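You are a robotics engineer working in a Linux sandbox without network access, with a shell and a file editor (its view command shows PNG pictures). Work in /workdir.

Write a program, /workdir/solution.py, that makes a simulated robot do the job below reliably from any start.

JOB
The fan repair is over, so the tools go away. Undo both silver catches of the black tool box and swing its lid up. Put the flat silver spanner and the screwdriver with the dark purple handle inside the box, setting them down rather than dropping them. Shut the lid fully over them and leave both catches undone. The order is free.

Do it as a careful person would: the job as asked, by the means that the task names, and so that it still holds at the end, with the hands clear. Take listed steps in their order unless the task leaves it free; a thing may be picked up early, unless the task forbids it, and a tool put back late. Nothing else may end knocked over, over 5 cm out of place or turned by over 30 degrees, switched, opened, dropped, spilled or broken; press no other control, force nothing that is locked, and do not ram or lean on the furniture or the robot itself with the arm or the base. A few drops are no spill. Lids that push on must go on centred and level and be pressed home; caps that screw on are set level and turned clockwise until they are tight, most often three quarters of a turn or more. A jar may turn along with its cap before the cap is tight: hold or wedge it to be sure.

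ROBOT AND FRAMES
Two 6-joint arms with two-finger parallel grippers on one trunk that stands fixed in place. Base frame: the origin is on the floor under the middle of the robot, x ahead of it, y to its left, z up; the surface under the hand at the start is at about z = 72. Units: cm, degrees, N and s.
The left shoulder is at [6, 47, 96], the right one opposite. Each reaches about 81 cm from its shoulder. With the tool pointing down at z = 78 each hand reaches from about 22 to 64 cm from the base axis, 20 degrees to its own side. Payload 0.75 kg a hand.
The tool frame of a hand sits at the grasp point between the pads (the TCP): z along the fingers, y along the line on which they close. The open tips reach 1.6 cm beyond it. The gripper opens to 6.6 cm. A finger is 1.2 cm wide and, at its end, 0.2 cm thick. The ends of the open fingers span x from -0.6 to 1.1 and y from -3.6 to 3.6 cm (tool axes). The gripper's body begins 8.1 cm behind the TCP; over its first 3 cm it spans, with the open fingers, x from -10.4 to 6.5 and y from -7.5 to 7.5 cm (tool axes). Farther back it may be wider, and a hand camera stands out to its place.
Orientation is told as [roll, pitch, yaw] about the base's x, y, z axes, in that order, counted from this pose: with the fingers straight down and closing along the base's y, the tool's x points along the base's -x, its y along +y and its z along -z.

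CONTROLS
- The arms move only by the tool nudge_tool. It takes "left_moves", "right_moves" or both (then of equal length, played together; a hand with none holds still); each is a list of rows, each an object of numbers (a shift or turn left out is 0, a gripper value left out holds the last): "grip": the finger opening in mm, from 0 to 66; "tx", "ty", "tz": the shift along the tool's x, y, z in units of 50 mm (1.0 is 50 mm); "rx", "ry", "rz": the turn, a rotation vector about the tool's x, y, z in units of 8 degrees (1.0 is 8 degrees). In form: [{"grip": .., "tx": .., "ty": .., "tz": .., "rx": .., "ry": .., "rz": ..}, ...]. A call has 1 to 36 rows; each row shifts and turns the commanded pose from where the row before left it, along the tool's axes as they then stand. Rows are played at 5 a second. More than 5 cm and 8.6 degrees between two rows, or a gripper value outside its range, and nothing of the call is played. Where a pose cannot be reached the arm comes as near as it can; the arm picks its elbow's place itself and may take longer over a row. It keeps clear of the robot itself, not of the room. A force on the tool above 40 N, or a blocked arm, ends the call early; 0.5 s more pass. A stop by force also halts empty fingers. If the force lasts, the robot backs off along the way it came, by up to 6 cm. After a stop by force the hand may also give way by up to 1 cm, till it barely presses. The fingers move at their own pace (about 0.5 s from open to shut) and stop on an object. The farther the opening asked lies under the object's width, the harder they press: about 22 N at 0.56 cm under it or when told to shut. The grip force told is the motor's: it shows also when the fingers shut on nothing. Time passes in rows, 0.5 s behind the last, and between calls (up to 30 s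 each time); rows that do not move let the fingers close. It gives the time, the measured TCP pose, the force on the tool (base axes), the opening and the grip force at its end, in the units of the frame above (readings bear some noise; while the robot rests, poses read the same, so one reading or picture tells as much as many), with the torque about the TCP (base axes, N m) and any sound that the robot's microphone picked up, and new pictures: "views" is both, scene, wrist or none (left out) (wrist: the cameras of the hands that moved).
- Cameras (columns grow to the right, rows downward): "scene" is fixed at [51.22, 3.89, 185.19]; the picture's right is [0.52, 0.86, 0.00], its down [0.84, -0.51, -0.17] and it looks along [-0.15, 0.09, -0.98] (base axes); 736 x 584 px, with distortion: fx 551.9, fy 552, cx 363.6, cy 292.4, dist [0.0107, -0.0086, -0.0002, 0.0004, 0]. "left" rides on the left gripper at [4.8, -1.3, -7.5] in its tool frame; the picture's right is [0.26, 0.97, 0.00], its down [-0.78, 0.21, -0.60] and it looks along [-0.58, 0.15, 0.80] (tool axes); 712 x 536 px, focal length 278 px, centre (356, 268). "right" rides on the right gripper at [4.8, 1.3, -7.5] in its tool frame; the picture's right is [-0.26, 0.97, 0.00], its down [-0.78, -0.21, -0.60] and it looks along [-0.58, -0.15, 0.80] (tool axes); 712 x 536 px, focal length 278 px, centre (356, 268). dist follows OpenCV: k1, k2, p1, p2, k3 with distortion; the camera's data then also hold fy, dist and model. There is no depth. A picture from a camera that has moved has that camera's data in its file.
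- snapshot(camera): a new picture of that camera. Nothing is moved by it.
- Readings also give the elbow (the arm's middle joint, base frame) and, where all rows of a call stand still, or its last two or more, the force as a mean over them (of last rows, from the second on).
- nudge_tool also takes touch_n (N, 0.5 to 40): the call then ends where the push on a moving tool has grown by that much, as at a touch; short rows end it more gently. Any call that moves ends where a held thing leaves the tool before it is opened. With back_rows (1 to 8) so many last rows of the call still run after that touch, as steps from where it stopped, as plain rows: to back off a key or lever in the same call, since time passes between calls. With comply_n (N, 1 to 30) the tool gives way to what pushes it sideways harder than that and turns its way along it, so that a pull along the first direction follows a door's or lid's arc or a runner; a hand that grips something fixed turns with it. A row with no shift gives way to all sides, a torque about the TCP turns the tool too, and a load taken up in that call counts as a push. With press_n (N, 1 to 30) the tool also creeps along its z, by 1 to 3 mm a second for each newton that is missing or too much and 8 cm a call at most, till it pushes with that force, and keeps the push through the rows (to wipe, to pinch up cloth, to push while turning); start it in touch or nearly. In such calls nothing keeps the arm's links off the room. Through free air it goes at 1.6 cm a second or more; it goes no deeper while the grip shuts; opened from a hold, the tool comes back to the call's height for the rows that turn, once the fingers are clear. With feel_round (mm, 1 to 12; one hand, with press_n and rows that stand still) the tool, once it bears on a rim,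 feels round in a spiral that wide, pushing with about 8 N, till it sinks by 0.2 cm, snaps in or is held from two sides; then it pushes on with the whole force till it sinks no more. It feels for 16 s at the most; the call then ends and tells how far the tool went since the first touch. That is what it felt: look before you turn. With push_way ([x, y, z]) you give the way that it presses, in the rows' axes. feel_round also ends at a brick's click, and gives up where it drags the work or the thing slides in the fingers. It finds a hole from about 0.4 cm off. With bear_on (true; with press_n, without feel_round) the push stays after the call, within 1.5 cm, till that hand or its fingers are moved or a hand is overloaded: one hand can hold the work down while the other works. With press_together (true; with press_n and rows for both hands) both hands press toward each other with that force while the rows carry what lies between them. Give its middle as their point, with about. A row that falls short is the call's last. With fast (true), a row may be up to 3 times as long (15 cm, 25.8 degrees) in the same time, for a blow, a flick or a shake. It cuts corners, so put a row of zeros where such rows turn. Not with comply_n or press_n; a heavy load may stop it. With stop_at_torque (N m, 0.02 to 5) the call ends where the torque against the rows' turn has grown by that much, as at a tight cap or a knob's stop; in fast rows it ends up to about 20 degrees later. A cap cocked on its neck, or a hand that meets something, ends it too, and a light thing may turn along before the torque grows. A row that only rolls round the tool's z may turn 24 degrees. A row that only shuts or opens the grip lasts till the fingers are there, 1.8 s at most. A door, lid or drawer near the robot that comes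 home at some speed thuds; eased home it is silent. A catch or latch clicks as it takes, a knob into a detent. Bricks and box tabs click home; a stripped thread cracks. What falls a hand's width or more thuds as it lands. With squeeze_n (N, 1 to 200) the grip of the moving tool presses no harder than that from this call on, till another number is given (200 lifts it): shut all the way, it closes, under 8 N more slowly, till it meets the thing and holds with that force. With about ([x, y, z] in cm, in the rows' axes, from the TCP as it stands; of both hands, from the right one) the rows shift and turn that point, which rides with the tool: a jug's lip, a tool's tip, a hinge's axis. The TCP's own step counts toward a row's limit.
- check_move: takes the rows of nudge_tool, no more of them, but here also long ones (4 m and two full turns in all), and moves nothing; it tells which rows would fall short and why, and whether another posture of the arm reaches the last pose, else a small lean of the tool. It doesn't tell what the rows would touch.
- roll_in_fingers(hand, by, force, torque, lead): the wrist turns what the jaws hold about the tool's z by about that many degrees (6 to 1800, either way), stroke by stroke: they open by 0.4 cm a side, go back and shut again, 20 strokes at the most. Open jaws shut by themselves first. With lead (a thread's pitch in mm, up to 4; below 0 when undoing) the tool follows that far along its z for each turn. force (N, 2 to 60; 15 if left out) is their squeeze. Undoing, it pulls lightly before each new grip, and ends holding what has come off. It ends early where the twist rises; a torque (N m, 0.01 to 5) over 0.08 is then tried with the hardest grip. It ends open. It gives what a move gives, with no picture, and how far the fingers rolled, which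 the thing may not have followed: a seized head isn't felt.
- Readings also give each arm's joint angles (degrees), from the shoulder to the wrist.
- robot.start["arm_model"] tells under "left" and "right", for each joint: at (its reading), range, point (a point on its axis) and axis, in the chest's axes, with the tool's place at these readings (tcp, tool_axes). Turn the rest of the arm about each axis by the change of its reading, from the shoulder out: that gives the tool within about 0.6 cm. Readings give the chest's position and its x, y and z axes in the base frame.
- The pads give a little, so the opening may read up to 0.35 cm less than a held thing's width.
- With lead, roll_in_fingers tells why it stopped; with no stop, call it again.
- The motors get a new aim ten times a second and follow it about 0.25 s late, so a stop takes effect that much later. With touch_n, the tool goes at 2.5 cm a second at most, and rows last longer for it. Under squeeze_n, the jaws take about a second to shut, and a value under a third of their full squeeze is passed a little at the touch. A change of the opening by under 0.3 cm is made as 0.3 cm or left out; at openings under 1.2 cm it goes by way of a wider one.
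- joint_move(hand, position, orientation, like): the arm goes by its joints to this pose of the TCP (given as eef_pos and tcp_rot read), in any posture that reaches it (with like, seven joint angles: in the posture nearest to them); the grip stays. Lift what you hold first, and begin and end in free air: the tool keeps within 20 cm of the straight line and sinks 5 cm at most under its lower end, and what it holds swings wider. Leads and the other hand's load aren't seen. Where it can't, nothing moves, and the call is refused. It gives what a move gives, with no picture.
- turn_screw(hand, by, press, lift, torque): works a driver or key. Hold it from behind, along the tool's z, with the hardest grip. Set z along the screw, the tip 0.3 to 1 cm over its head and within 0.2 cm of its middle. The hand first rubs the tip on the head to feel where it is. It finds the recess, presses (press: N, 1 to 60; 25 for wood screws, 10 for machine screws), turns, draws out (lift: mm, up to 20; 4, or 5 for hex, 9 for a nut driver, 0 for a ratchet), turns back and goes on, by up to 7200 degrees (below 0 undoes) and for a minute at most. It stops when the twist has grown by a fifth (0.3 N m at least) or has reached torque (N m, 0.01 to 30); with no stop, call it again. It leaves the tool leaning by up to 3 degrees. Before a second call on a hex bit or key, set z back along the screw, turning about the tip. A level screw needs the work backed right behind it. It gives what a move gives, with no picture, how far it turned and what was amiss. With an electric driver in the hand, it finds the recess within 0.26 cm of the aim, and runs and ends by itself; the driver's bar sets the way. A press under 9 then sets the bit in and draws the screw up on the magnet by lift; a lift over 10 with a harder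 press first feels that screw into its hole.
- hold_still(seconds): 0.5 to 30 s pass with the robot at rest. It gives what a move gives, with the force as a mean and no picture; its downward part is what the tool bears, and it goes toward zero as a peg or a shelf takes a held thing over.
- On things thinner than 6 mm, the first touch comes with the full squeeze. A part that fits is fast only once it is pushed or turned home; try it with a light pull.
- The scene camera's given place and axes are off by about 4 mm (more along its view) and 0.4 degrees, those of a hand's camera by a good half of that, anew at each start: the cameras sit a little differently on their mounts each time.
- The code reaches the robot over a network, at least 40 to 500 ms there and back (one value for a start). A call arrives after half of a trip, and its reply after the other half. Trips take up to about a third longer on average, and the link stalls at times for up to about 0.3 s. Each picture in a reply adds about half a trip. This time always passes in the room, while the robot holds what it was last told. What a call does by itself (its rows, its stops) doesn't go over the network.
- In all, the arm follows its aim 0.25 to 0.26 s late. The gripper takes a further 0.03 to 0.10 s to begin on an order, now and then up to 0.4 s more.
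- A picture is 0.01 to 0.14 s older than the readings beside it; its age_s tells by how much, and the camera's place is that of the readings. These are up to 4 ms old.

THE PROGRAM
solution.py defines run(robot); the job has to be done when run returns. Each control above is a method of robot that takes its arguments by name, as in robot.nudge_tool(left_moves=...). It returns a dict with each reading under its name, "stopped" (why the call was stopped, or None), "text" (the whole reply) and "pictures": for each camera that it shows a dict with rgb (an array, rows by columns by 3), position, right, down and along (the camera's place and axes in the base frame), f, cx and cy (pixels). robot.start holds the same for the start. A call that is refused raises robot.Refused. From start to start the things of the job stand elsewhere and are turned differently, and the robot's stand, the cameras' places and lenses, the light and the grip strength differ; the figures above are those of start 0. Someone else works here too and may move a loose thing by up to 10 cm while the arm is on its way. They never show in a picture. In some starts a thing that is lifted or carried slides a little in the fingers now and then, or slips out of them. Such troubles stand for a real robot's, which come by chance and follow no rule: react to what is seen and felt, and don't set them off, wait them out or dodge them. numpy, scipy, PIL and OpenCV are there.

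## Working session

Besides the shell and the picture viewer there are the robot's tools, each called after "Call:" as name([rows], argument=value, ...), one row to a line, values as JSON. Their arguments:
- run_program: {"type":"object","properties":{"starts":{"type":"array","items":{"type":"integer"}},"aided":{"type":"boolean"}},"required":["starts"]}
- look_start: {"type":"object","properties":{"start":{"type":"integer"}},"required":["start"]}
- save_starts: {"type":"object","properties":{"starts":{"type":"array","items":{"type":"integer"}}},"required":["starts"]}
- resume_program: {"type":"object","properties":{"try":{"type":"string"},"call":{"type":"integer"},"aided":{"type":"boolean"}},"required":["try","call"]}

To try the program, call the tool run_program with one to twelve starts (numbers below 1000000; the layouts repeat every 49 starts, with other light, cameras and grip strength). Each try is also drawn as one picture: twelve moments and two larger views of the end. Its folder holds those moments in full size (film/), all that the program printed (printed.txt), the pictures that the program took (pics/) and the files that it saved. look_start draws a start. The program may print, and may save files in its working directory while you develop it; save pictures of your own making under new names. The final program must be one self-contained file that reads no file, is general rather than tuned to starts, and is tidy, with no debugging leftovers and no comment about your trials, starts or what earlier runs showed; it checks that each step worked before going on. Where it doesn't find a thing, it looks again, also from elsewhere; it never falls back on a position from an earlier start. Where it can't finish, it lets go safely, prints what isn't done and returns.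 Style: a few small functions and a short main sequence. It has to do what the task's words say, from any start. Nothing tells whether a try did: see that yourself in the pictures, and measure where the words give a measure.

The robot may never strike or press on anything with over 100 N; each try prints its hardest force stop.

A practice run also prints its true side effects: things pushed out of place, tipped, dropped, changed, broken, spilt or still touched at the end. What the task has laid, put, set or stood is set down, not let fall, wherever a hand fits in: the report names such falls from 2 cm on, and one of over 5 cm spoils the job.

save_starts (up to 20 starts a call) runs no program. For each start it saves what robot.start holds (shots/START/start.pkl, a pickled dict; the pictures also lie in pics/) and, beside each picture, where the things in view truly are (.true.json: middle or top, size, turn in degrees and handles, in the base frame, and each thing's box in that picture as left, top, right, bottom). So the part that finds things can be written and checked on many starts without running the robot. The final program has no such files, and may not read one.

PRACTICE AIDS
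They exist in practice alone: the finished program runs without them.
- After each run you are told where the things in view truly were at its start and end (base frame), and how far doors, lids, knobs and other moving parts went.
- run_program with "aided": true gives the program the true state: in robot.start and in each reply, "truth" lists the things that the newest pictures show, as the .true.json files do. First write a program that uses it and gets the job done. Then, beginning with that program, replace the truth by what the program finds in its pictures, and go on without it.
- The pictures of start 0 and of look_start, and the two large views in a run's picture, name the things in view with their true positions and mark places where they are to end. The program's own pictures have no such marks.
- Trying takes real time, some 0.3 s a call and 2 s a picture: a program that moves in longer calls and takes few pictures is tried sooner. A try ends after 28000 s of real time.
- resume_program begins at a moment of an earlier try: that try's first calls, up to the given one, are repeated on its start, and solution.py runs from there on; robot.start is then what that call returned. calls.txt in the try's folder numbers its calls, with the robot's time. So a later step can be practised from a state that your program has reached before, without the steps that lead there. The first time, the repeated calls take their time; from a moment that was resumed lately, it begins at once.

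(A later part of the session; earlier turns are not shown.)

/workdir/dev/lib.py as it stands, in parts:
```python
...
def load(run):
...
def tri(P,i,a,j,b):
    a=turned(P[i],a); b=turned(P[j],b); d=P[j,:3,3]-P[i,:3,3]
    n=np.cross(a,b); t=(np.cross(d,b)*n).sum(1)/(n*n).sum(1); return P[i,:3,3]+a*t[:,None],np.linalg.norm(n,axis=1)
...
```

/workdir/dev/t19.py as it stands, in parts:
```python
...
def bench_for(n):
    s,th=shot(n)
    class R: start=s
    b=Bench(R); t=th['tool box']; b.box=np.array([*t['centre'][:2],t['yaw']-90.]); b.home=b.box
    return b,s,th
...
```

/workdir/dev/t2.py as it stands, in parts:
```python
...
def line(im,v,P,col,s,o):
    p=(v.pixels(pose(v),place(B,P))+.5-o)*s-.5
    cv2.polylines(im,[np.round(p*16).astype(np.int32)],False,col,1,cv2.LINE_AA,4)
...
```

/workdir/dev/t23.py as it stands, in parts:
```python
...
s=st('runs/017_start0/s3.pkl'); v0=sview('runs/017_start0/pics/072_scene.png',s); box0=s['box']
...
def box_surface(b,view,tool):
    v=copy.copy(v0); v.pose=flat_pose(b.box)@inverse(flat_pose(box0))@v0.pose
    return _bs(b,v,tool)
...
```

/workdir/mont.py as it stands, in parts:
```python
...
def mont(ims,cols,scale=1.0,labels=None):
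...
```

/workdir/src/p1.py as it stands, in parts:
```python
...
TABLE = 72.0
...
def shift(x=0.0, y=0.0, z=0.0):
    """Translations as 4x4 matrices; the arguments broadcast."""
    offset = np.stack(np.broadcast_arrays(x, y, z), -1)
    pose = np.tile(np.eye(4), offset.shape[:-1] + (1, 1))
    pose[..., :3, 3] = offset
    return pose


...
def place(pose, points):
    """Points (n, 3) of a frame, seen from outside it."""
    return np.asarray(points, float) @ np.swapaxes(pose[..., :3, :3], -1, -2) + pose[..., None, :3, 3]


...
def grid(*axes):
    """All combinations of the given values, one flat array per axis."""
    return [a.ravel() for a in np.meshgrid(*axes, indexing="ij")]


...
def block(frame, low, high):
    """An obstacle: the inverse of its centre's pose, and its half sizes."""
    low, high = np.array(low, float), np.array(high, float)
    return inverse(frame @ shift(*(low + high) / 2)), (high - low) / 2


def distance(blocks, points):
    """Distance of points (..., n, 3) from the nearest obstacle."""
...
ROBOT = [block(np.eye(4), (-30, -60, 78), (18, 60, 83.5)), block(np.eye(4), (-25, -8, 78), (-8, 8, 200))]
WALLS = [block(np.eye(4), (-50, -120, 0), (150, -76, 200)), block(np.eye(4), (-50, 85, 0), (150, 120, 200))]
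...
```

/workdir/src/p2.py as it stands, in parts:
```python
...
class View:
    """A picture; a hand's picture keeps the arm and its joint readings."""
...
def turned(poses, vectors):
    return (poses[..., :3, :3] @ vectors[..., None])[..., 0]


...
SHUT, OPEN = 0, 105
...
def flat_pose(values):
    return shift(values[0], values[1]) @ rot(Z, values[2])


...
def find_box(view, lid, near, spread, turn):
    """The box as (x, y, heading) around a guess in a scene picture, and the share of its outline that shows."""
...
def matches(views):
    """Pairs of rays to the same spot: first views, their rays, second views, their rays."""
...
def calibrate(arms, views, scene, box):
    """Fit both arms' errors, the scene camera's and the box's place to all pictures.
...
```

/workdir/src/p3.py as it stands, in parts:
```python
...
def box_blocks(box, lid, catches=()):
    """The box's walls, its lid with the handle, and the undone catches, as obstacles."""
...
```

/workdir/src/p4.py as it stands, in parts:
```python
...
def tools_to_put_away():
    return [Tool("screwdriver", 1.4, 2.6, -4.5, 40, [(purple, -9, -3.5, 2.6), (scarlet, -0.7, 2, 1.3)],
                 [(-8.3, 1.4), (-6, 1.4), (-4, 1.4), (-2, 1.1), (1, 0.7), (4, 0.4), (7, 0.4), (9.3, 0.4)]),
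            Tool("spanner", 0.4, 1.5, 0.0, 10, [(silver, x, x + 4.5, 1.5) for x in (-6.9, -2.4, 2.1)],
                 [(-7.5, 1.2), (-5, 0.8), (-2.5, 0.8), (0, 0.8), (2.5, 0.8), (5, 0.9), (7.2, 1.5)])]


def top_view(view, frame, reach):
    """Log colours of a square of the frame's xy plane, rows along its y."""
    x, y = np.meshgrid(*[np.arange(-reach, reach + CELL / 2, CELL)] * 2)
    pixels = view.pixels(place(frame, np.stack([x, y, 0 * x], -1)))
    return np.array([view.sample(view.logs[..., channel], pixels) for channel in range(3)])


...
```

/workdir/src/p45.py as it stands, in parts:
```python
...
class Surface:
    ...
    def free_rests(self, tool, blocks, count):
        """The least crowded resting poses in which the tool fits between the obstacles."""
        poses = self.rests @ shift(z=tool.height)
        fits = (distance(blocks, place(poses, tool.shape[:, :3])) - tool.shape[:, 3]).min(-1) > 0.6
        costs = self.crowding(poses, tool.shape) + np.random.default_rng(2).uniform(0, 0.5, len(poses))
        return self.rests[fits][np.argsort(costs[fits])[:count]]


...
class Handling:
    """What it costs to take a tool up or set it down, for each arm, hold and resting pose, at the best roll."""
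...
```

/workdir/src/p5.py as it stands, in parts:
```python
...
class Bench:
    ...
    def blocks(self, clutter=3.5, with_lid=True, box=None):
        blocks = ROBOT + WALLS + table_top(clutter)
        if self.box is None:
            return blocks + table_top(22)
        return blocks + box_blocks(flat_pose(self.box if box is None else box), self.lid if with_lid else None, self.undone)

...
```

Call:
resume_program(try="017_start0", call=51, aided=true)

```text
start 0: the program ran to its end; ended at 331 s after 42 calls; force stops 0; side effects: none; picture: runs/024_start0/film.png
truly, at the start (base frame, cm): left tool box catch middle [34.6, 1.2, 84.3], turned to 0.0 degrees (shut 0.0, open 100.0); right tool box catch middle [34.6, -21.2, 84.3], turned to 0.0 degrees (shut 0.0, open 100.0); tool box lid middle [45.8, -10.0, 88.7], turned to -0.0 degrees (shut 0.0, open 105.0); spanner middle [35.7, 32.0, 72.4], turned -126.0 degrees; tool box middle [45.9, -10.0, 78.1], turned -90.0 degrees; cross-head screwdriver middle [27.9, -8.3, 73.5], turned -88.0 degrees
truly, at the end (base frame, cm): left tool box catch middle [33.3, 0.9, 81.4], turned to 100.0 degrees (shut 0.0, open 100.0); right tool box catch middle [33.6, -21.5, 81.4], turned to 100.0 degrees (shut 0.0, open 100.0); tool box lid middle [45.9, -10.2, 88.7], turned to -0.0 degrees (shut 0.0, open 105.0); spanner middle [46.5, -8.2, 74.7], turned -10.0 degrees; tool box middle [46.0, -10.2, 78.1], turned -89.0 degrees; cross-head screwdriver middle [49.0, -16.6, 73.7], turned -91.0 degrees
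truly, parts that move: left tool box catch turns from 0 (shut) to 100 (open) degrees: 0 at the start, 0 to 100 on the way, 100 at the end; right tool box catch turns from 0 (shut) to 100 (open) degrees: 0 at the start, 0 to 100 on the way, 100 at the end; tool box lid turns from 0 (shut) to 105 (open) degrees: -0 at the start, -0 to 105 on the way, -0 at the end; rim ring clip turns from 0 (shut) to 80 (open) degrees: 80 at the start, 80 to 80 on the way, 80 at the end
, -1.7, -10.6] anner [35.7, 32.0, 72.4] -126.0 t1 river [28.0, -8.7, 86.5] -88.0 t2 
  come_down r 228.3 n 8 tip [ 48.91 -10.97  75.11] err [-0.17  0.09 -0.16] gap 2.51 F [4.2, 4.0, 5.4] anner [35.7, 32.0, 72.4] -126.0 t1 river [48.1, -16.3, 76.6] -90.0 t7 
  come_down r 231.9 n 6 tip [ 49.35 -11.09  72.68] err [ 0.26 -0.03  0.11] gap 2.51 F [-10.9, -7.6, 5.3] anner [35.7, 32.0, 72.4] -126.0 t1 river [48.6, -16.5, 74.1] -90.0 t7 
  carry r 235.1 n 5 tip [ 49.78 -11.07  72.86] err [0.42 0.02 0.19] gap 4.29 F [-13.4, -10.9, 3.4] anner [35.7, 32.0, 72.4] -126.0 t1 river [48.6, -16.5, 73.7] -91.0 t30 
  carry r 238.4 n 11 tip [ 49.18 -11.15  86.04] err [ 0.09 -0.09  0.28] gap 4.29 F [-1.5, -2.4, -9.3] anner [35.7, 32.0, 72.4] -126.0 t1 river [48.6, -16.5, 73.7] -91.0 t30 
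find screwdriver right [ 49.92 -15.2  273.  ] 0.59
find spanner None [36.41 32.62 54.  ] 1.19
next spanner ('left', array([ 20, 180]), np.int64(0), array([46.85, -6.75, 72.4 ]), 165, np.int64(20))
find spanner left [36.26 32.42 54.  ] 0.77
  come_down l 263.4 n 8 tip [36.14 32.36 74.72] err [-0.08 -0.    0.01] gap 3.19 F [4.0, -0.9, 4.9] anner [35.7, 32.0, 72.4] -126.0 t1 river [48.6, -16.5, 73.7] -91.0 t30 
  come_down l 265.8 n 6 tip [36.31 32.31 72.22] err [ 0.09 -0.05  0.21] gap 3.08 F [-11.5, 4.1, 13.7] anner [35.7, 32.0, 72.4] -126.0 t1 river [48.6, -16.5, 73.7] -91.0 t30 
  carry l 267.1 n 1 tip [36.36 32.22 72.23] err [ 0.14 -0.14  0.23] gap 1.25 F [7.6, -1.0, 11.9] anner [36.0, 31.8, 72.4] -126.0 t1 river [48.6, -16.5, 73.7] -91.0 t30 
  carry l 270.4 n 11 tip [36.26 32.43 85.14] err [ 0.05  0.07 -0.06] gap 1.25 F [0.6, -1.7, -9.6] anner [35.9, 32.0, 85.3] -126.0 t1 river [48.6, -16.5, 73.7] -91.0 t30 
  come_down l 279.3 n 8 tip [46.74 -6.68 75.36] err [-0.07  0.02 -0.06] gap 1.25 F [1.1, -1.9, 4.7] anner [46.0, -7.2, 75.7] -15.0 t20 river [48.6, -16.5, 73.7] -91.0 t30 
  come_down l 281.6 n 6 tip [47.17 -7.55 74.49] err [ 0.36 -0.85  1.77] gap 1.25 F [-16.2, 19.7, 12.5] anner [46.5, -8.0, 74.9] -10.0 t20 river [48.7, -16.6, 73.7] -91.0 t30 
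  carry l 283.7 n 4 tip [47.44 -7.73 74.73] err [ 0.27 -0.18  0.25] gap 3.23 F [-11.5, 15.8, 3.8] anner [46.4, -8.1, 74.8] -10.0 t13 river [48.7, -16.6, 73.7] -92.0 t30 
  carry l 286.9 n 10 tip [46.82 -6.74 86.3 ] err [ 0.   -0.04  0.38] gap 3.23 F [-2.5, 0.7, -8.2] anner [46.4, -8.1, 74.8] -10.0 t13 river [48.7, -16.6, 73.7] -92.0 t30 
find spanner left [ 50.26  -8.75 348.  ] 1.03
find spanner None [ 47.73  -7.81 345.  ] 0.75
saved s4 t 296.3
```

```bash
cd /workdir && cat runs/024_start0/printed.txt | cut -c1-260; ls runs/024_start0/pics | tail -40
```

```text
find screwdriver None [ 29.    -7.75 270.  ] 0.7
find spanner None [ 36.11  32.22 234.  ] 1.19
find screwdriver None [ 29.    -7.75 270.  ] 0.7
next screwdriver ('right', array([ 10, 180]), np.int64(5), array([ 48.95, -15.75,  72.4 ]), -89, np.int64(10))
find screwdriver right [ 28.51  -8.03 273.  ] 0.46
  come_down r 212.8 n 8 tip [28.34 -3.47 74.64] err [-0.03 -0.15 -0.09] gap 4.33 F [2.2, 4.4, 4.5] anner [35.7, 32.0, 72.4] -126.0 t1 river [27.9, -8.3, 73.5] -88.0 t0 
  come_down r 216.5 n 6 tip [28.52 -3.12 72.25] err [0.16 0.2  0.22] gap 4.33 F [-4.1, -6.6, 5.6] anner [35.7, 32.0, 72.4] -126.0 t1 river [27.9, -8.3, 73.5] -88.0 t0 
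  carry r 218.3 n 1 tip [28.52 -3.21 72.13] err [0.15 0.11 0.09] gap 2.51 F [2.7, 5.8, 5.9] anner [35.7, 32.0, 72.4] -126.0 t1 river [28.1, -8.4, 73.5] -88.0 t1 
  carry r 221.7 n 11 tip [28.43 -3.52 85.09] err [ 0.06 -0.2  -0.15] gap 2.51 F [-0.5, -1.7, -10.6] anner [35.7, 32.0, 72.4] -126.0 t1 river [28.0, -8.7, 86.5] -88.0 t2 
  come_down r 228.3 n 8 tip [ 48.91 -10.97  75.11] err [-0.17  0.09 -0.16] gap 2.51 F [4.2, 4.0, 5.4] anner [35.7, 32.0, 72.4] -126.0 t1 river [48.1, -16.3, 76.6] -90.0 t7 
  come_down r 231.9 n 6 tip [ 49.35 -11.09  72.68] err [ 0.26 -0.03  0.11] gap 2.51 F [-10.9, -7.6, 5.3] anner [35.7, 32.0, 72.4] -126.0 t1 river [48.6, -16.5, 74.1] -90.0 t7 
  carry r 235.1 n 5 tip [ 49.78 -11.07  72.86] err [0.42 0.02 0.19] gap 4.29 F [-13.4, -10.9, 3.4] anner [35.7, 32.0, 72.4] -126.0 t1 river [48.6, -16.5, 73.7] -91.0 t30 
  carry r 238.4 n 11 tip [ 49.18 -11.15  86.04] err [ 0.09 -0.09  0.28] gap 4.29 F [-1.5, -2.4, -9.3] anner [35.7, 32.0, 72.4] -126.0 t1 river [48.6, -16.5, 73.7] -91.0 t30 
find screwdriver right [ 49.92 -15.2  273.  ] 0.59
find spanner None [36.41 32.62 54.  ] 1.19
next spanner ('left', array([ 20, 180]), np.int64(0), array([46.85, -6.75, 72.4 ]), 165, np.int64(20))
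find spanner left [36.26 32.42 54.  ] 0.77
  come_down l 263.4 n 8 tip [36.14 32.36 74.72] err [-0.08 -0.    0.01] gap 3.19 F [4.0, -0.9, 4.9] anner [35.7, 32.0, 72.4] -126.0 t1 river [48.6, -16.5, 73.7] -91.0 t30 
  come_down l 265.8 n 6 tip [36.31 32.31 72.22] err [ 0.09 -0.05  0.21] gap 3.08 F [-11.5, 4.1, 13.7] anner [35.7, 32.0, 72.4] -126.0 t1 river [48.6, -16.5, 73.7] -91.0 t30 
  carry l 267.1 n 1 tip [36.36 32.22 72.23] err [ 0.14 -0.14  0.23] gap 1.25 F [7.6, -1.0, 11.9] anner [36.0, 31.8, 72.4] -126.0 t1 river [48.6, -16.5, 73.7] -91.0 t30 
  carry l 270.4 n 11 tip [36.26 32.43 85.14] err [ 0.05  0.07 -0.06] gap 1.25 F [0.6, -1.7, -9.6] anner [35.9, 32.0, 85.3] -126.0 t1 river [48.6, -16.5, 73.7] -91.0 t30 
  come_down l 279.3 n 8 tip [46.74 -6.68 75.36] err [-0.07  0.02 -0.06] gap 1.25 F [1.1, -1.9, 4.7] anner [46.0, -7.2, 75.7] -15.0 t20 river [48.6, -16.5, 73.7] -91.0 t30 
  come_down l 281.6 n 6 tip [47.17 -7.55 74.49] err [ 0.36 -0.85  1.77] gap 1.25 F [-16.2, 19.7, 12.5] anner [46.5, -8.0, 74.9] -10.0 t20 river [48.7, -16.6, 73.7] -91.0 t30 
  carry l 283.7 n 4 tip [47.44 -7.73 74.73] err [ 0.27 -0.18  0.25] gap 3.23 F [-11.5, 15.8, 3.8] anner [46.4, -8.1, 74.8] -10.0 t13 river [48.7, -16.6, 73.7] -92.0 t30 
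  carry l 286.9 n 10 tip [46.82 -6.74 86.3 ] err [ 0.   -0.04  0.38] gap 3.23 F [-2.5, 0.7, -8.2] anner [46.4, -8.1, 74.8] -10.0 t13 river [48.7, -16.6, 73.7] -92.0 t30 
find spanner left [ 50.26  -8.75 348.  ] 1.03
find spanner None [ 47.73  -7.81 345.  ] 0.75
saved s4 t 296.3
076_scene.json
076_scene.png
077_scene.json
077_scene.png
078_scene.json
078_scene.png
079_scene.json
079_scene.png
080_right.json
080_right.png
096_right.json
096_right.png
098_scene.json
098_scene.png
099_left.json
099_left.png
112_left.json
112_left.png
115_scene.json
115_scene.png
116_scene.json
116_scene.png
118_scene.json
118_scene.png
125_scene.json
125_scene.png
```

View /workdir/runs/024_start0/film.png

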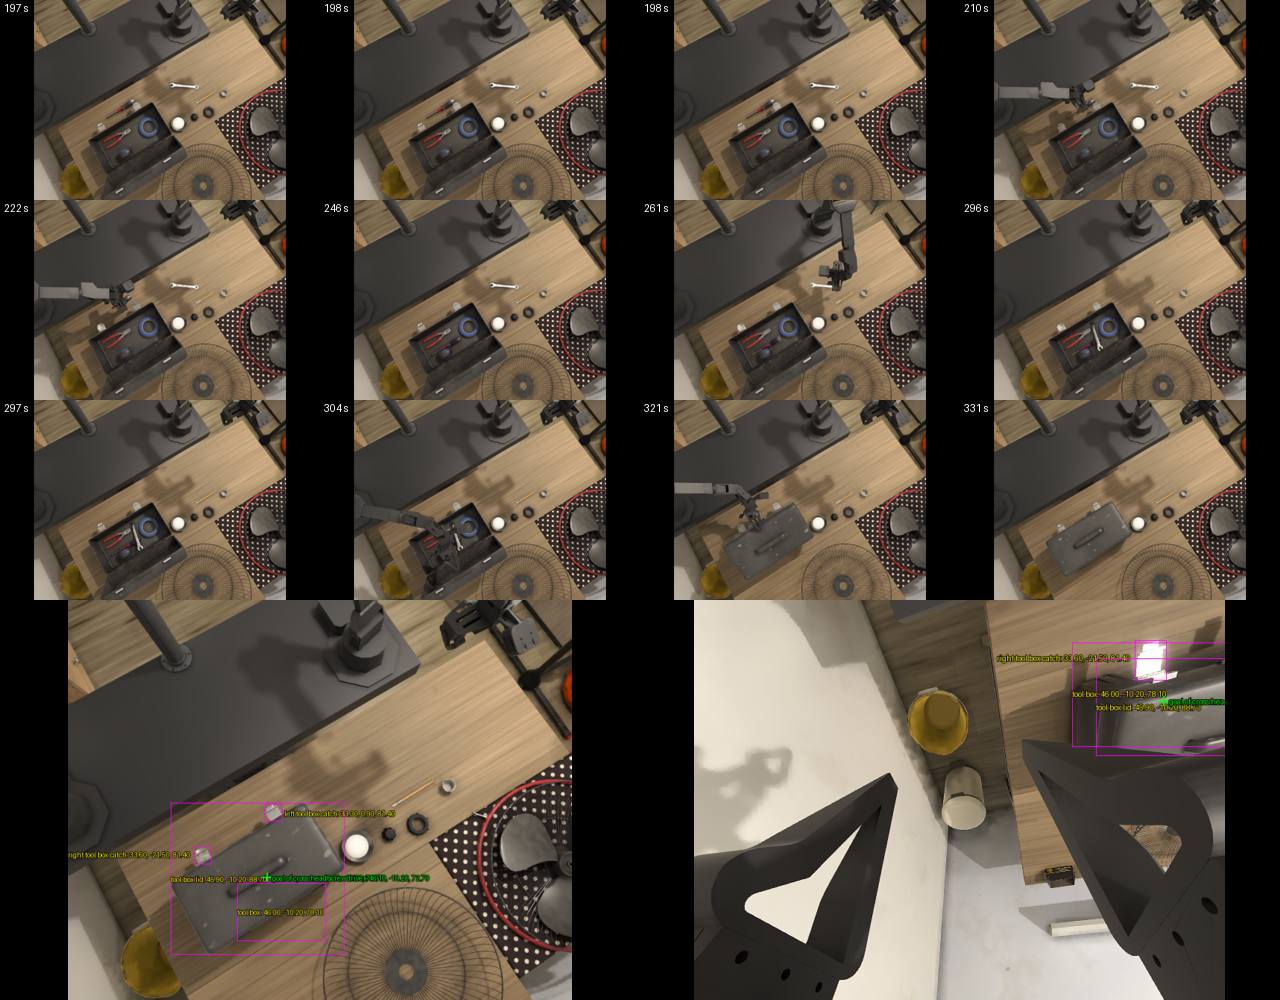

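```bash
cd /workdir && cat mont.py; python -c "
import cv2,numpy as np
fs=['080_right','096_right','099_left','112_left']
im=[cv2.imread('runs/024_start0/pics/%s.png'%f) for f in fs]
cv2.imwrite('v/a.png',np.vstack([np.hstack(im[:2]),np.hstack(im[2:])]))"
```

```text
import sys,cv2,numpy as np
def mont(ims,cols,scale=1.0,labels=None):
    ims=[cv2.resize(i,None,fx=scale,fy=scale,interpolation=cv2.INTER_AREA if scale<1 else cv2.INTER_CUBIC) for i in ims]
    h=max(i.shape[0] for i in ims);w=max(i.shape[1] for i in ims)
    rows=(len(ims)+cols-1)//cols
    M=np.zeros((rows*h,cols*w,3),np.uint8)
    for k,i in enumerate(ims):
        if labels: 
            i=i.copy();cv2.putText(i,str(labels[k]),(4,16),0,0.55,(0,255,255),2)
        M[k//cols*h:k//cols*h+i.shape[0],k%cols*w:k%cols*w+i.shape[1]]=i
    return M
if __name__=='__main__':
    out,cols,scale=sys.argv[1],int(sys.argv[2]),float(sys.argv[3])
    fs=sys.argv[4:]
    cv2.imwrite(out,mont([cv2.imread(f) for f in fs],cols,scale,[f.replace('/pics','').replace('.png','')[-22:] for f in fs]))
```

View /workdir/v/a.png

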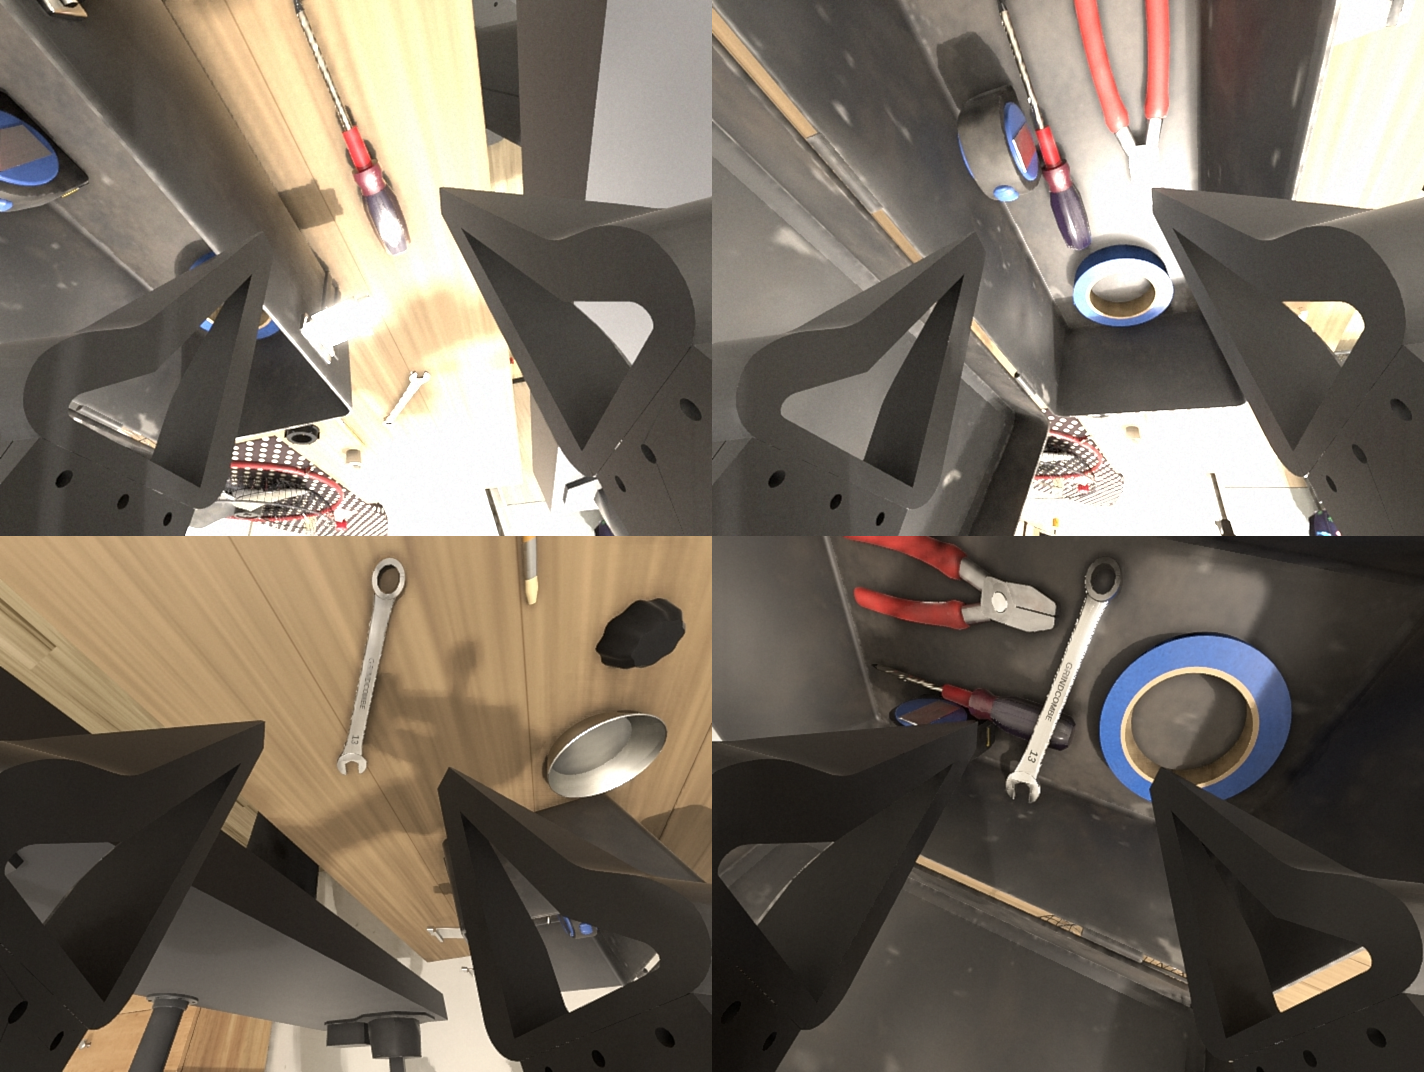

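```bash
cd /workdir && cat dev/t19.py | head -12; cat > dev/t24.py <<'EOF'
exec(open('/workdir/dev/t23.py').read().split("for n in map")[0])
n=int(sys.argv[1]); b,s,th=bench_for(n); B=flat_pose(b.box); view=View(s['pictures']['scene']); tools=tools_to_put_away()
later=ROBOT+WALLS+box_blocks(B,OPEN,(-1,1)); now=b.blocks(-5); b.lid=OPEN
ims=[]
for tool in tools:
    t=time.time()
    floor=box_surface(b,view,tool); put=Handling(b.arms,tool,floor.free_rests(tool,later,600),np.arange(-30,31,10),later,floor)
    into=put.costs.min(-1,keepdims=True); print(tool.name,'into',into[...,0].round(1))
    rests=flat_pose(grid(np.arange(20,66,2),np.arange(-50,40,2),np.arange(0,360,20)))@shift(z=TABLE)
    fits=(distance(now+later+[block(B,(-11,-21,0),(11,21,90))],place(rests@shift(z=tool.height),tool.shape[:,:3]))-tool.shape[:,3]).min(-1)>0.6
    rests=rests[fits]
    again=Handling(b.arms[1:],tool,rests,[-10,0,10],later); c=(again.costs+into[1:]).min((0,1))
    ok=c<np.inf; left=Handling(b.arms[:1],tool,rests[ok],[-10,0,10],now).costs.min((0,1))
    im=(255*np.clip(np.exp(np.nan_to_num(top_view(view,shift(45,-5,TABLE),45)))/200,0,1)**.7).astype(np.uint8)[::-1].transpose(1,2,0).copy(); im=cv2.resize(im,None,fx=2,fy=2)
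    for r,k,l in zip(rests[ok],c[ok],left):
        p=(r[:2,3]-(0,-50))*8; d=r[:2,0]*6
        cv2.line(im,tuple((p-d*0).astype(int).tolist()),tuple((p+d).astype(int).tolist()),(0,255,0) if l<np.inf else (255,0,0),1)
    ims.append(im[::-1]); print(time.time()-t,ok.sum(),c.min(),(left<np.inf).sum())
cv2.imwrite(f'v/r{n}.png',np.hstack(ims))
EOF
(python dev/t24.py 26 > v/26.txt &  python dev/t24.py 20 > v/20.txt; wait); cat v/26.txt v/20.txt; python mont.py v/a.png 1 0.9 v/r26.png v/r20.png
```

```text
exec(open('/workdir/dev/lib.py').read())
def bench_for(n):
    s,th=shot(n)
    class R: start=s
    b=Bench(R); t=th['tool box']; b.box=np.array([*t['centre'][:2],t['yaw']-90.]); b.home=b.box
    return b,s,th
if __name__=='__main__':
  for n in range(40):
    b,s,th=bench_for(n); b.undone=[-1,1]; B=flat_pose(b.box); t=time.time()
    o=[b.plan(handle_paths(B,lid_swing(np.linspace(0,103,21))),5.5,lid=False)]+[b.plan(rim_paths(B,keyframes(*T)),6.6,lid=False) for T in (LIFT_BY_LIP+SWING_BY_RIM,SWING_BY_RIM[::-1]+LOWER_BY_LIP)]
    print(n,b.box,[(round(float(c),2),a and a.hand[0]) for c,a,_ in o],round(time.time()-t,1))
screwdriver into [[inf inf inf inf inf inf inf inf inf inf inf inf inf inf inf inf inf inf]
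 [6.9 7.  4.1 4.1 3.1 2.8 3.3 2.9 4.6 4.6 5.1 5.4 3.8 3.9 5.6 5.6 8.2 8.2]]
35.07080388069153 1108 3.2718898708579793 155
spanner into [[ inf  inf  inf  inf  inf  inf  inf  inf  inf  inf  inf  inf  inf  inf  inf  inf  inf  inf]
 [ 7.9 10.3  5.5  6.2  4.4  4.9  3.4  4.4  5.6  5.5  4.3  3.4  5.3  4.4  5.8  5.3 10.7  7.7]]
32.43906497955322 1239 3.8130089815267327 180
screwdriver into [[inf inf inf inf inf inf inf inf inf inf inf inf inf inf inf inf inf inf]
 [7.1 7.2 5.2 5.1 3.1 3.4 1.5 2.7 1.1 2.4 1.4 2.  2.3 2.1 4.2 2.9 7.1 5.4]]
31.902873754501343 899 1.4373509862566616 53
spanner into [[inf inf inf inf inf inf inf inf inf inf inf inf inf inf inf inf inf inf]
 [6.2 8.  2.6 5.3 1.2 3.6 0.5 2.2 1.1 1.2 2.2 0.5 3.6 1.2 5.2 2.6 7.8 6. ]]
31.417542219161987 1067 0.9594876673380324 84
```

View /workdir/v/a.png

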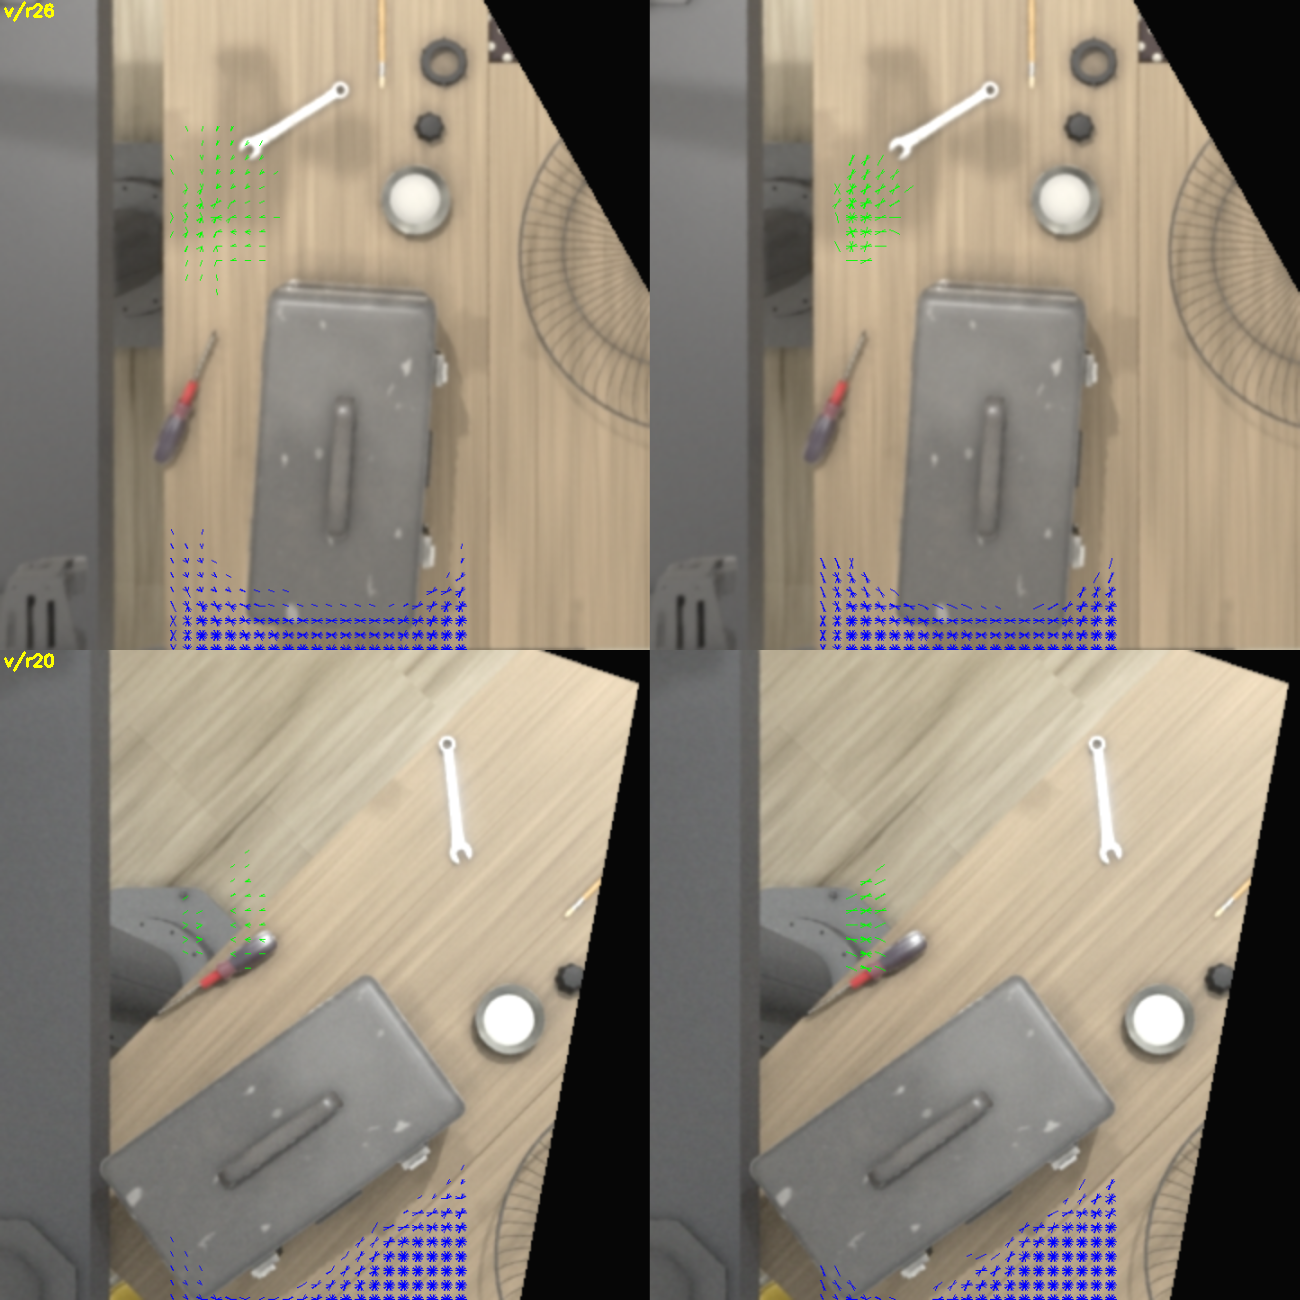

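```bash
cd /workdir && ls runs/*/log.pkl; cat > dev/t25.py <<'EOF'
exec(open('/workdir/dev/lib.py').read())
ims=[]
for run in sys.argv[1:]:
    b,arms,V=load('runs/'+run); scene=[v for v in V if v.arm is None][-1]; views=[v for a in arms for v in V if v.arm is a]
    box,_=find_box(scene,SHUT,(50,-5,180),30,90); box,miss=calibrate(arms,views,scene,box)
    i,a,j,c=pr=matches(views); P=np.array([v.pose for v in views])
    def hit(k,r):
        d=turned(P[k],r); return P[k,:3,3]+d*((TABLE-P[k,2,3])/d[:,2])[:,None]
    p,q=hit(i,a),hit(j,c); X3,sn=tri(P,i,a,j,c)
    ok=(np.linalg.norm(p-q,axis=1)<0.4)&(sn>0.2)
    im=(255*np.clip(np.exp(np.nan_to_num(top_view(scene,shift(45,-5,TABLE),55)))/200,0,1)**.7).astype(np.uint8)[::-1].transpose(1,2,0).copy()
    G=p[ok]; nb=(np.linalg.norm(G[:,None]-G,axis=2)<0.5).sum(1)
    for x,k in zip(G,nb): cv2.circle(im,tuple(((x[:2]-(-10,-60))*4).astype(int).tolist()),2,(0,255,0) if k>=3 else (0,0,255),-1)
    ims.append(im[::-1]); print(run,len(views),miss,ok.sum(),(nb>=3).sum())
cv2.imwrite('v/a.png',mont(ims,3,1,sys.argv[1:]))
EOF
python dev/t25.py 013_start20 013_start26 013_start21 013_start7 011_start0 011_start13
```

```text
runs/010_start13/log.pkl
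runs/010_start4/log.pkl
runs/011_start0/log.pkl
runs/011_start13/log.pkl
runs/011_start21/log.pkl
runs/011_start4/log.pkl
runs/012_start4/log.pkl
runs/013_start20/log.pkl
runs/013_start21/log.pkl
runs/013_start26/log.pkl
013_start20 20 0.6452613133634879 33 9
013_start26 20 0.612503252604271 37 3
013_start21 20 0.7789292718283669 27 3Traceback (most recent call last):
  File "/workdir/dev/t25.py", line 4, in <module>
    b,arms,V=load('runs/'+run); scene=[v for v in V if v.arm is None][-1]; views=[v for a in arms for v in V if v.arm is a]
             ~~~~^^^^^^^^^^^^^
  File "<string>", line 6, in load
FileNotFoundError: [Errno 2] No such file or directory: 'runs/013_start7/log.pkl'
```

View /workdir/v/a.png

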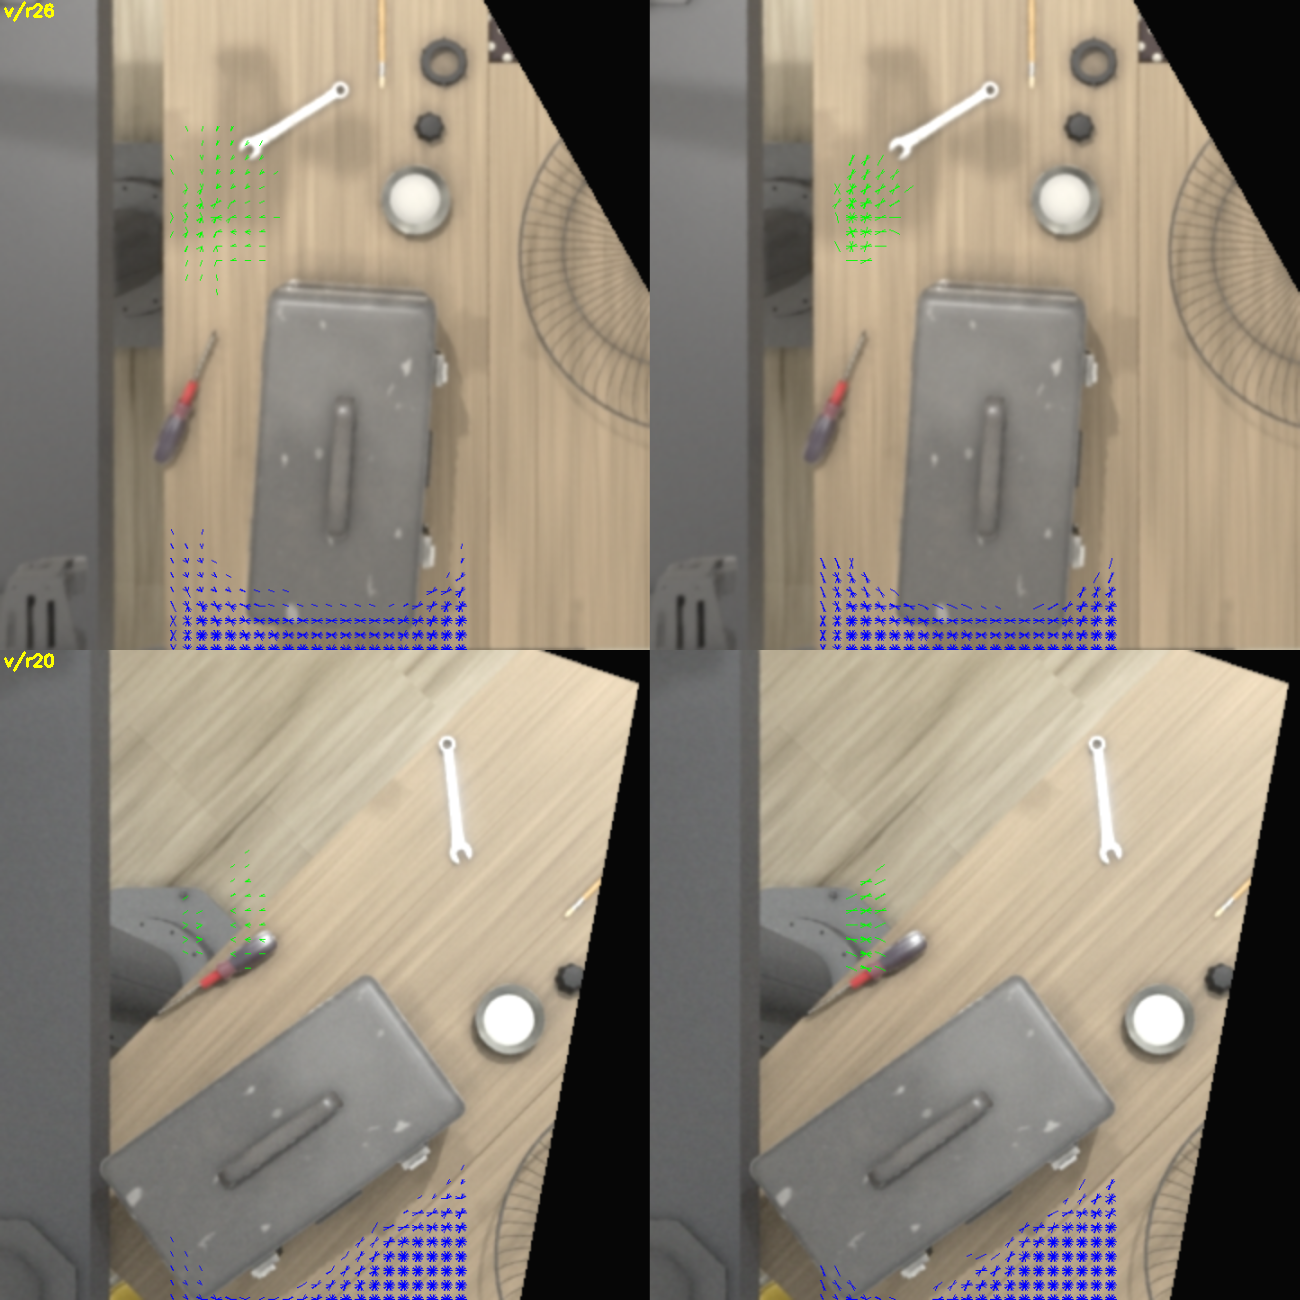

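```bash
cd /workdir && cat > dev/t25.py <<'EOF'
exec(open('/workdir/dev/lib.py').read())
ims=[]
for run in sys.argv[1:]:
    f='v/cal_%s.pkl'%run
    b,arms,V=load('runs/'+run); scene=[v for v in V if v.arm is None][-1]; views=[v for a in arms for v in V if v.arm is a]
    if not os.path.exists(f):
        box,_=find_box(scene,SHUT,(50,-5,180),30,90); box,miss=calibrate(arms,views,scene,box); pickle.dump([v.pose for v in views+[scene]],open(f,'wb'))
    for v,p in zip(views+[scene],pickle.load(open(f,'rb'))): v.pose=p
    F=shift(45,-5,TABLE); G=[]
    blur=lambda a,s: cv2.GaussianBlur(a,(0,0),s)
    for v in views+[scene]:
        l=top_view(v,F,55).mean(0); g=blur(l,1)-blur(l,3); g=g/np.sqrt(blur(g*g,5)+1e-5); G.append(np.nan_to_num(g))
    G=np.array(G); num=blur(G.sum(0)**2-(G*G).sum(0),8); n=(G!=0).sum(0).astype(float); sc=num/blur(np.maximum(n*(n-1),6),8); z=num/blur(np.maximum(n,3),8)
    im=(255*np.clip(np.exp(np.nan_to_num(top_view(scene,F,55)))/200,0,1)**.7).astype(np.uint8)[::-1].transpose(1,2,0).copy()
    ims+=[im[::-1],cv2.applyColorMap(np.clip(sc*255/0.6,0,255).astype(np.uint8),cv2.COLORMAP_JET)[::-1],cv2.applyColorMap(np.clip(n*12,0,255).astype(np.uint8),cv2.COLORMAP_JET)[::-1]]
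cv2.imwrite('v/a.png',mont(ims,3,0.8))
EOF
python dev/t25.py 013_start20 013_start26 011_start0
```

```text
Traceback (most recent call last):
  File "/workdir/dev/t25.py", line 5, in <module>
    b,arms,V=load('runs/'+run); scene=[v for v in V if v.arm is None][-1]; views=[v for a in arms for v in V if v.arm is a]
             ~~~~^^^^^^^^^^^^^
  File "<string>", line 6, in load
ValueError: too many values to unpack (expected 2)
```

View /workdir/v/a.png

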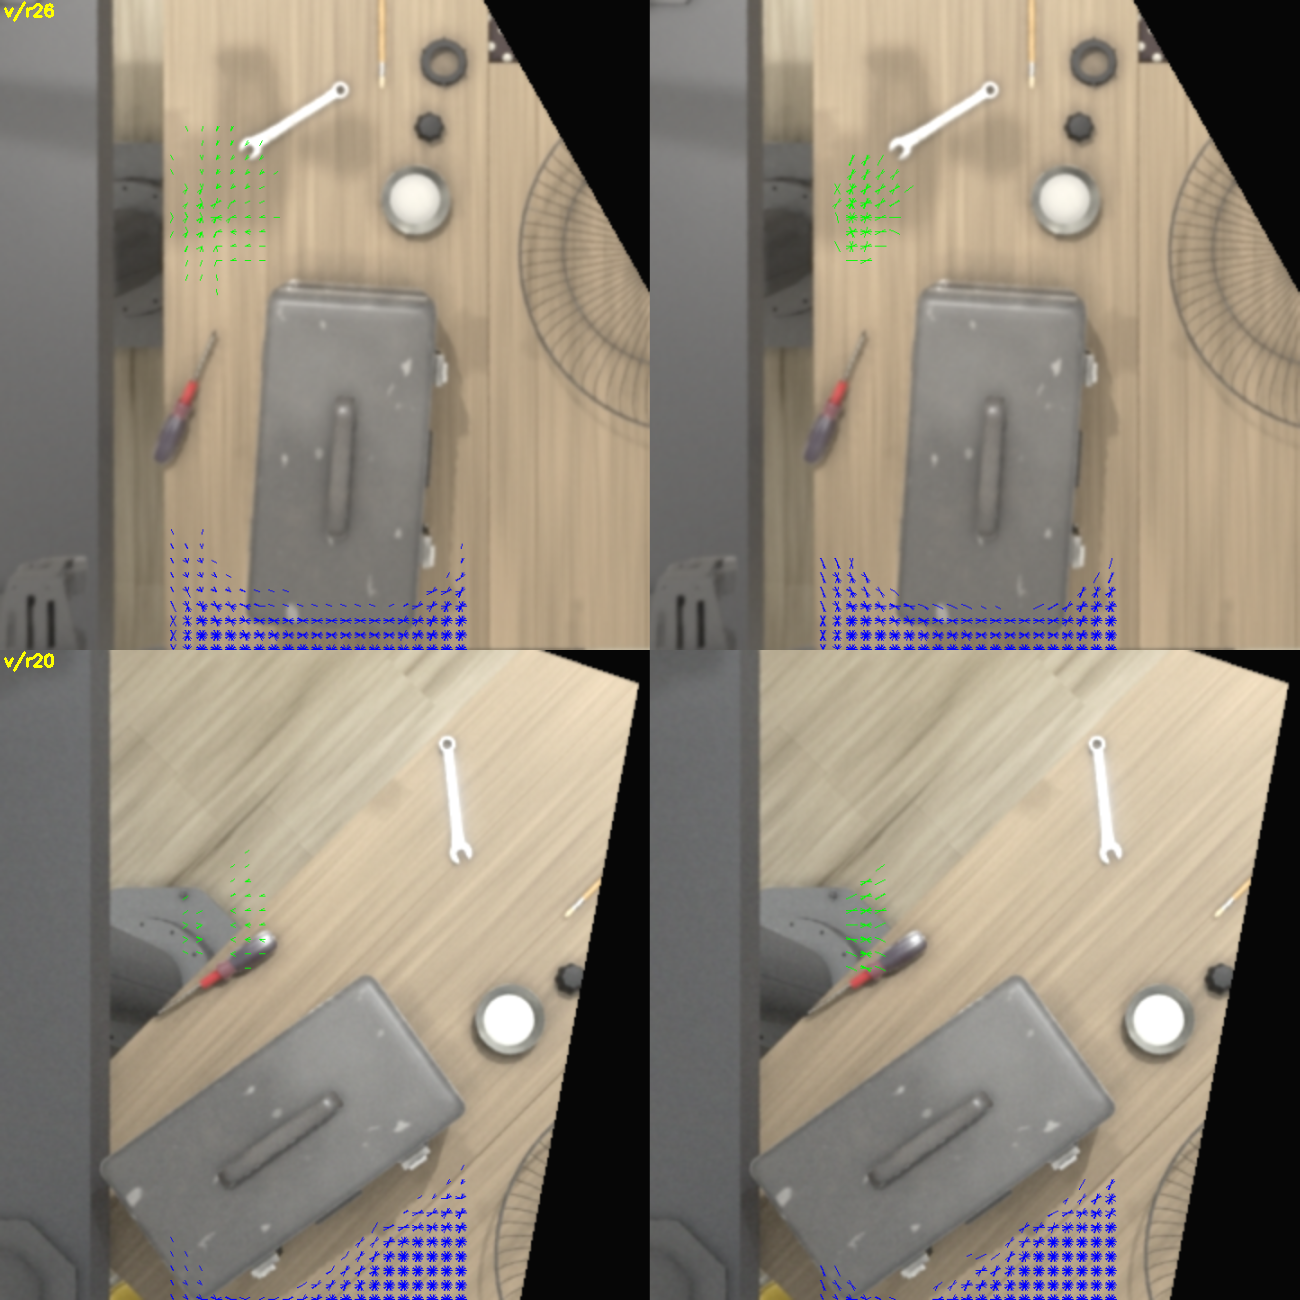

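```bash
cd /workdir && rm v/a.png; python dev/t25.py 013_start20 013_start26 013_start21 && echo ok
```

```text
ok
```

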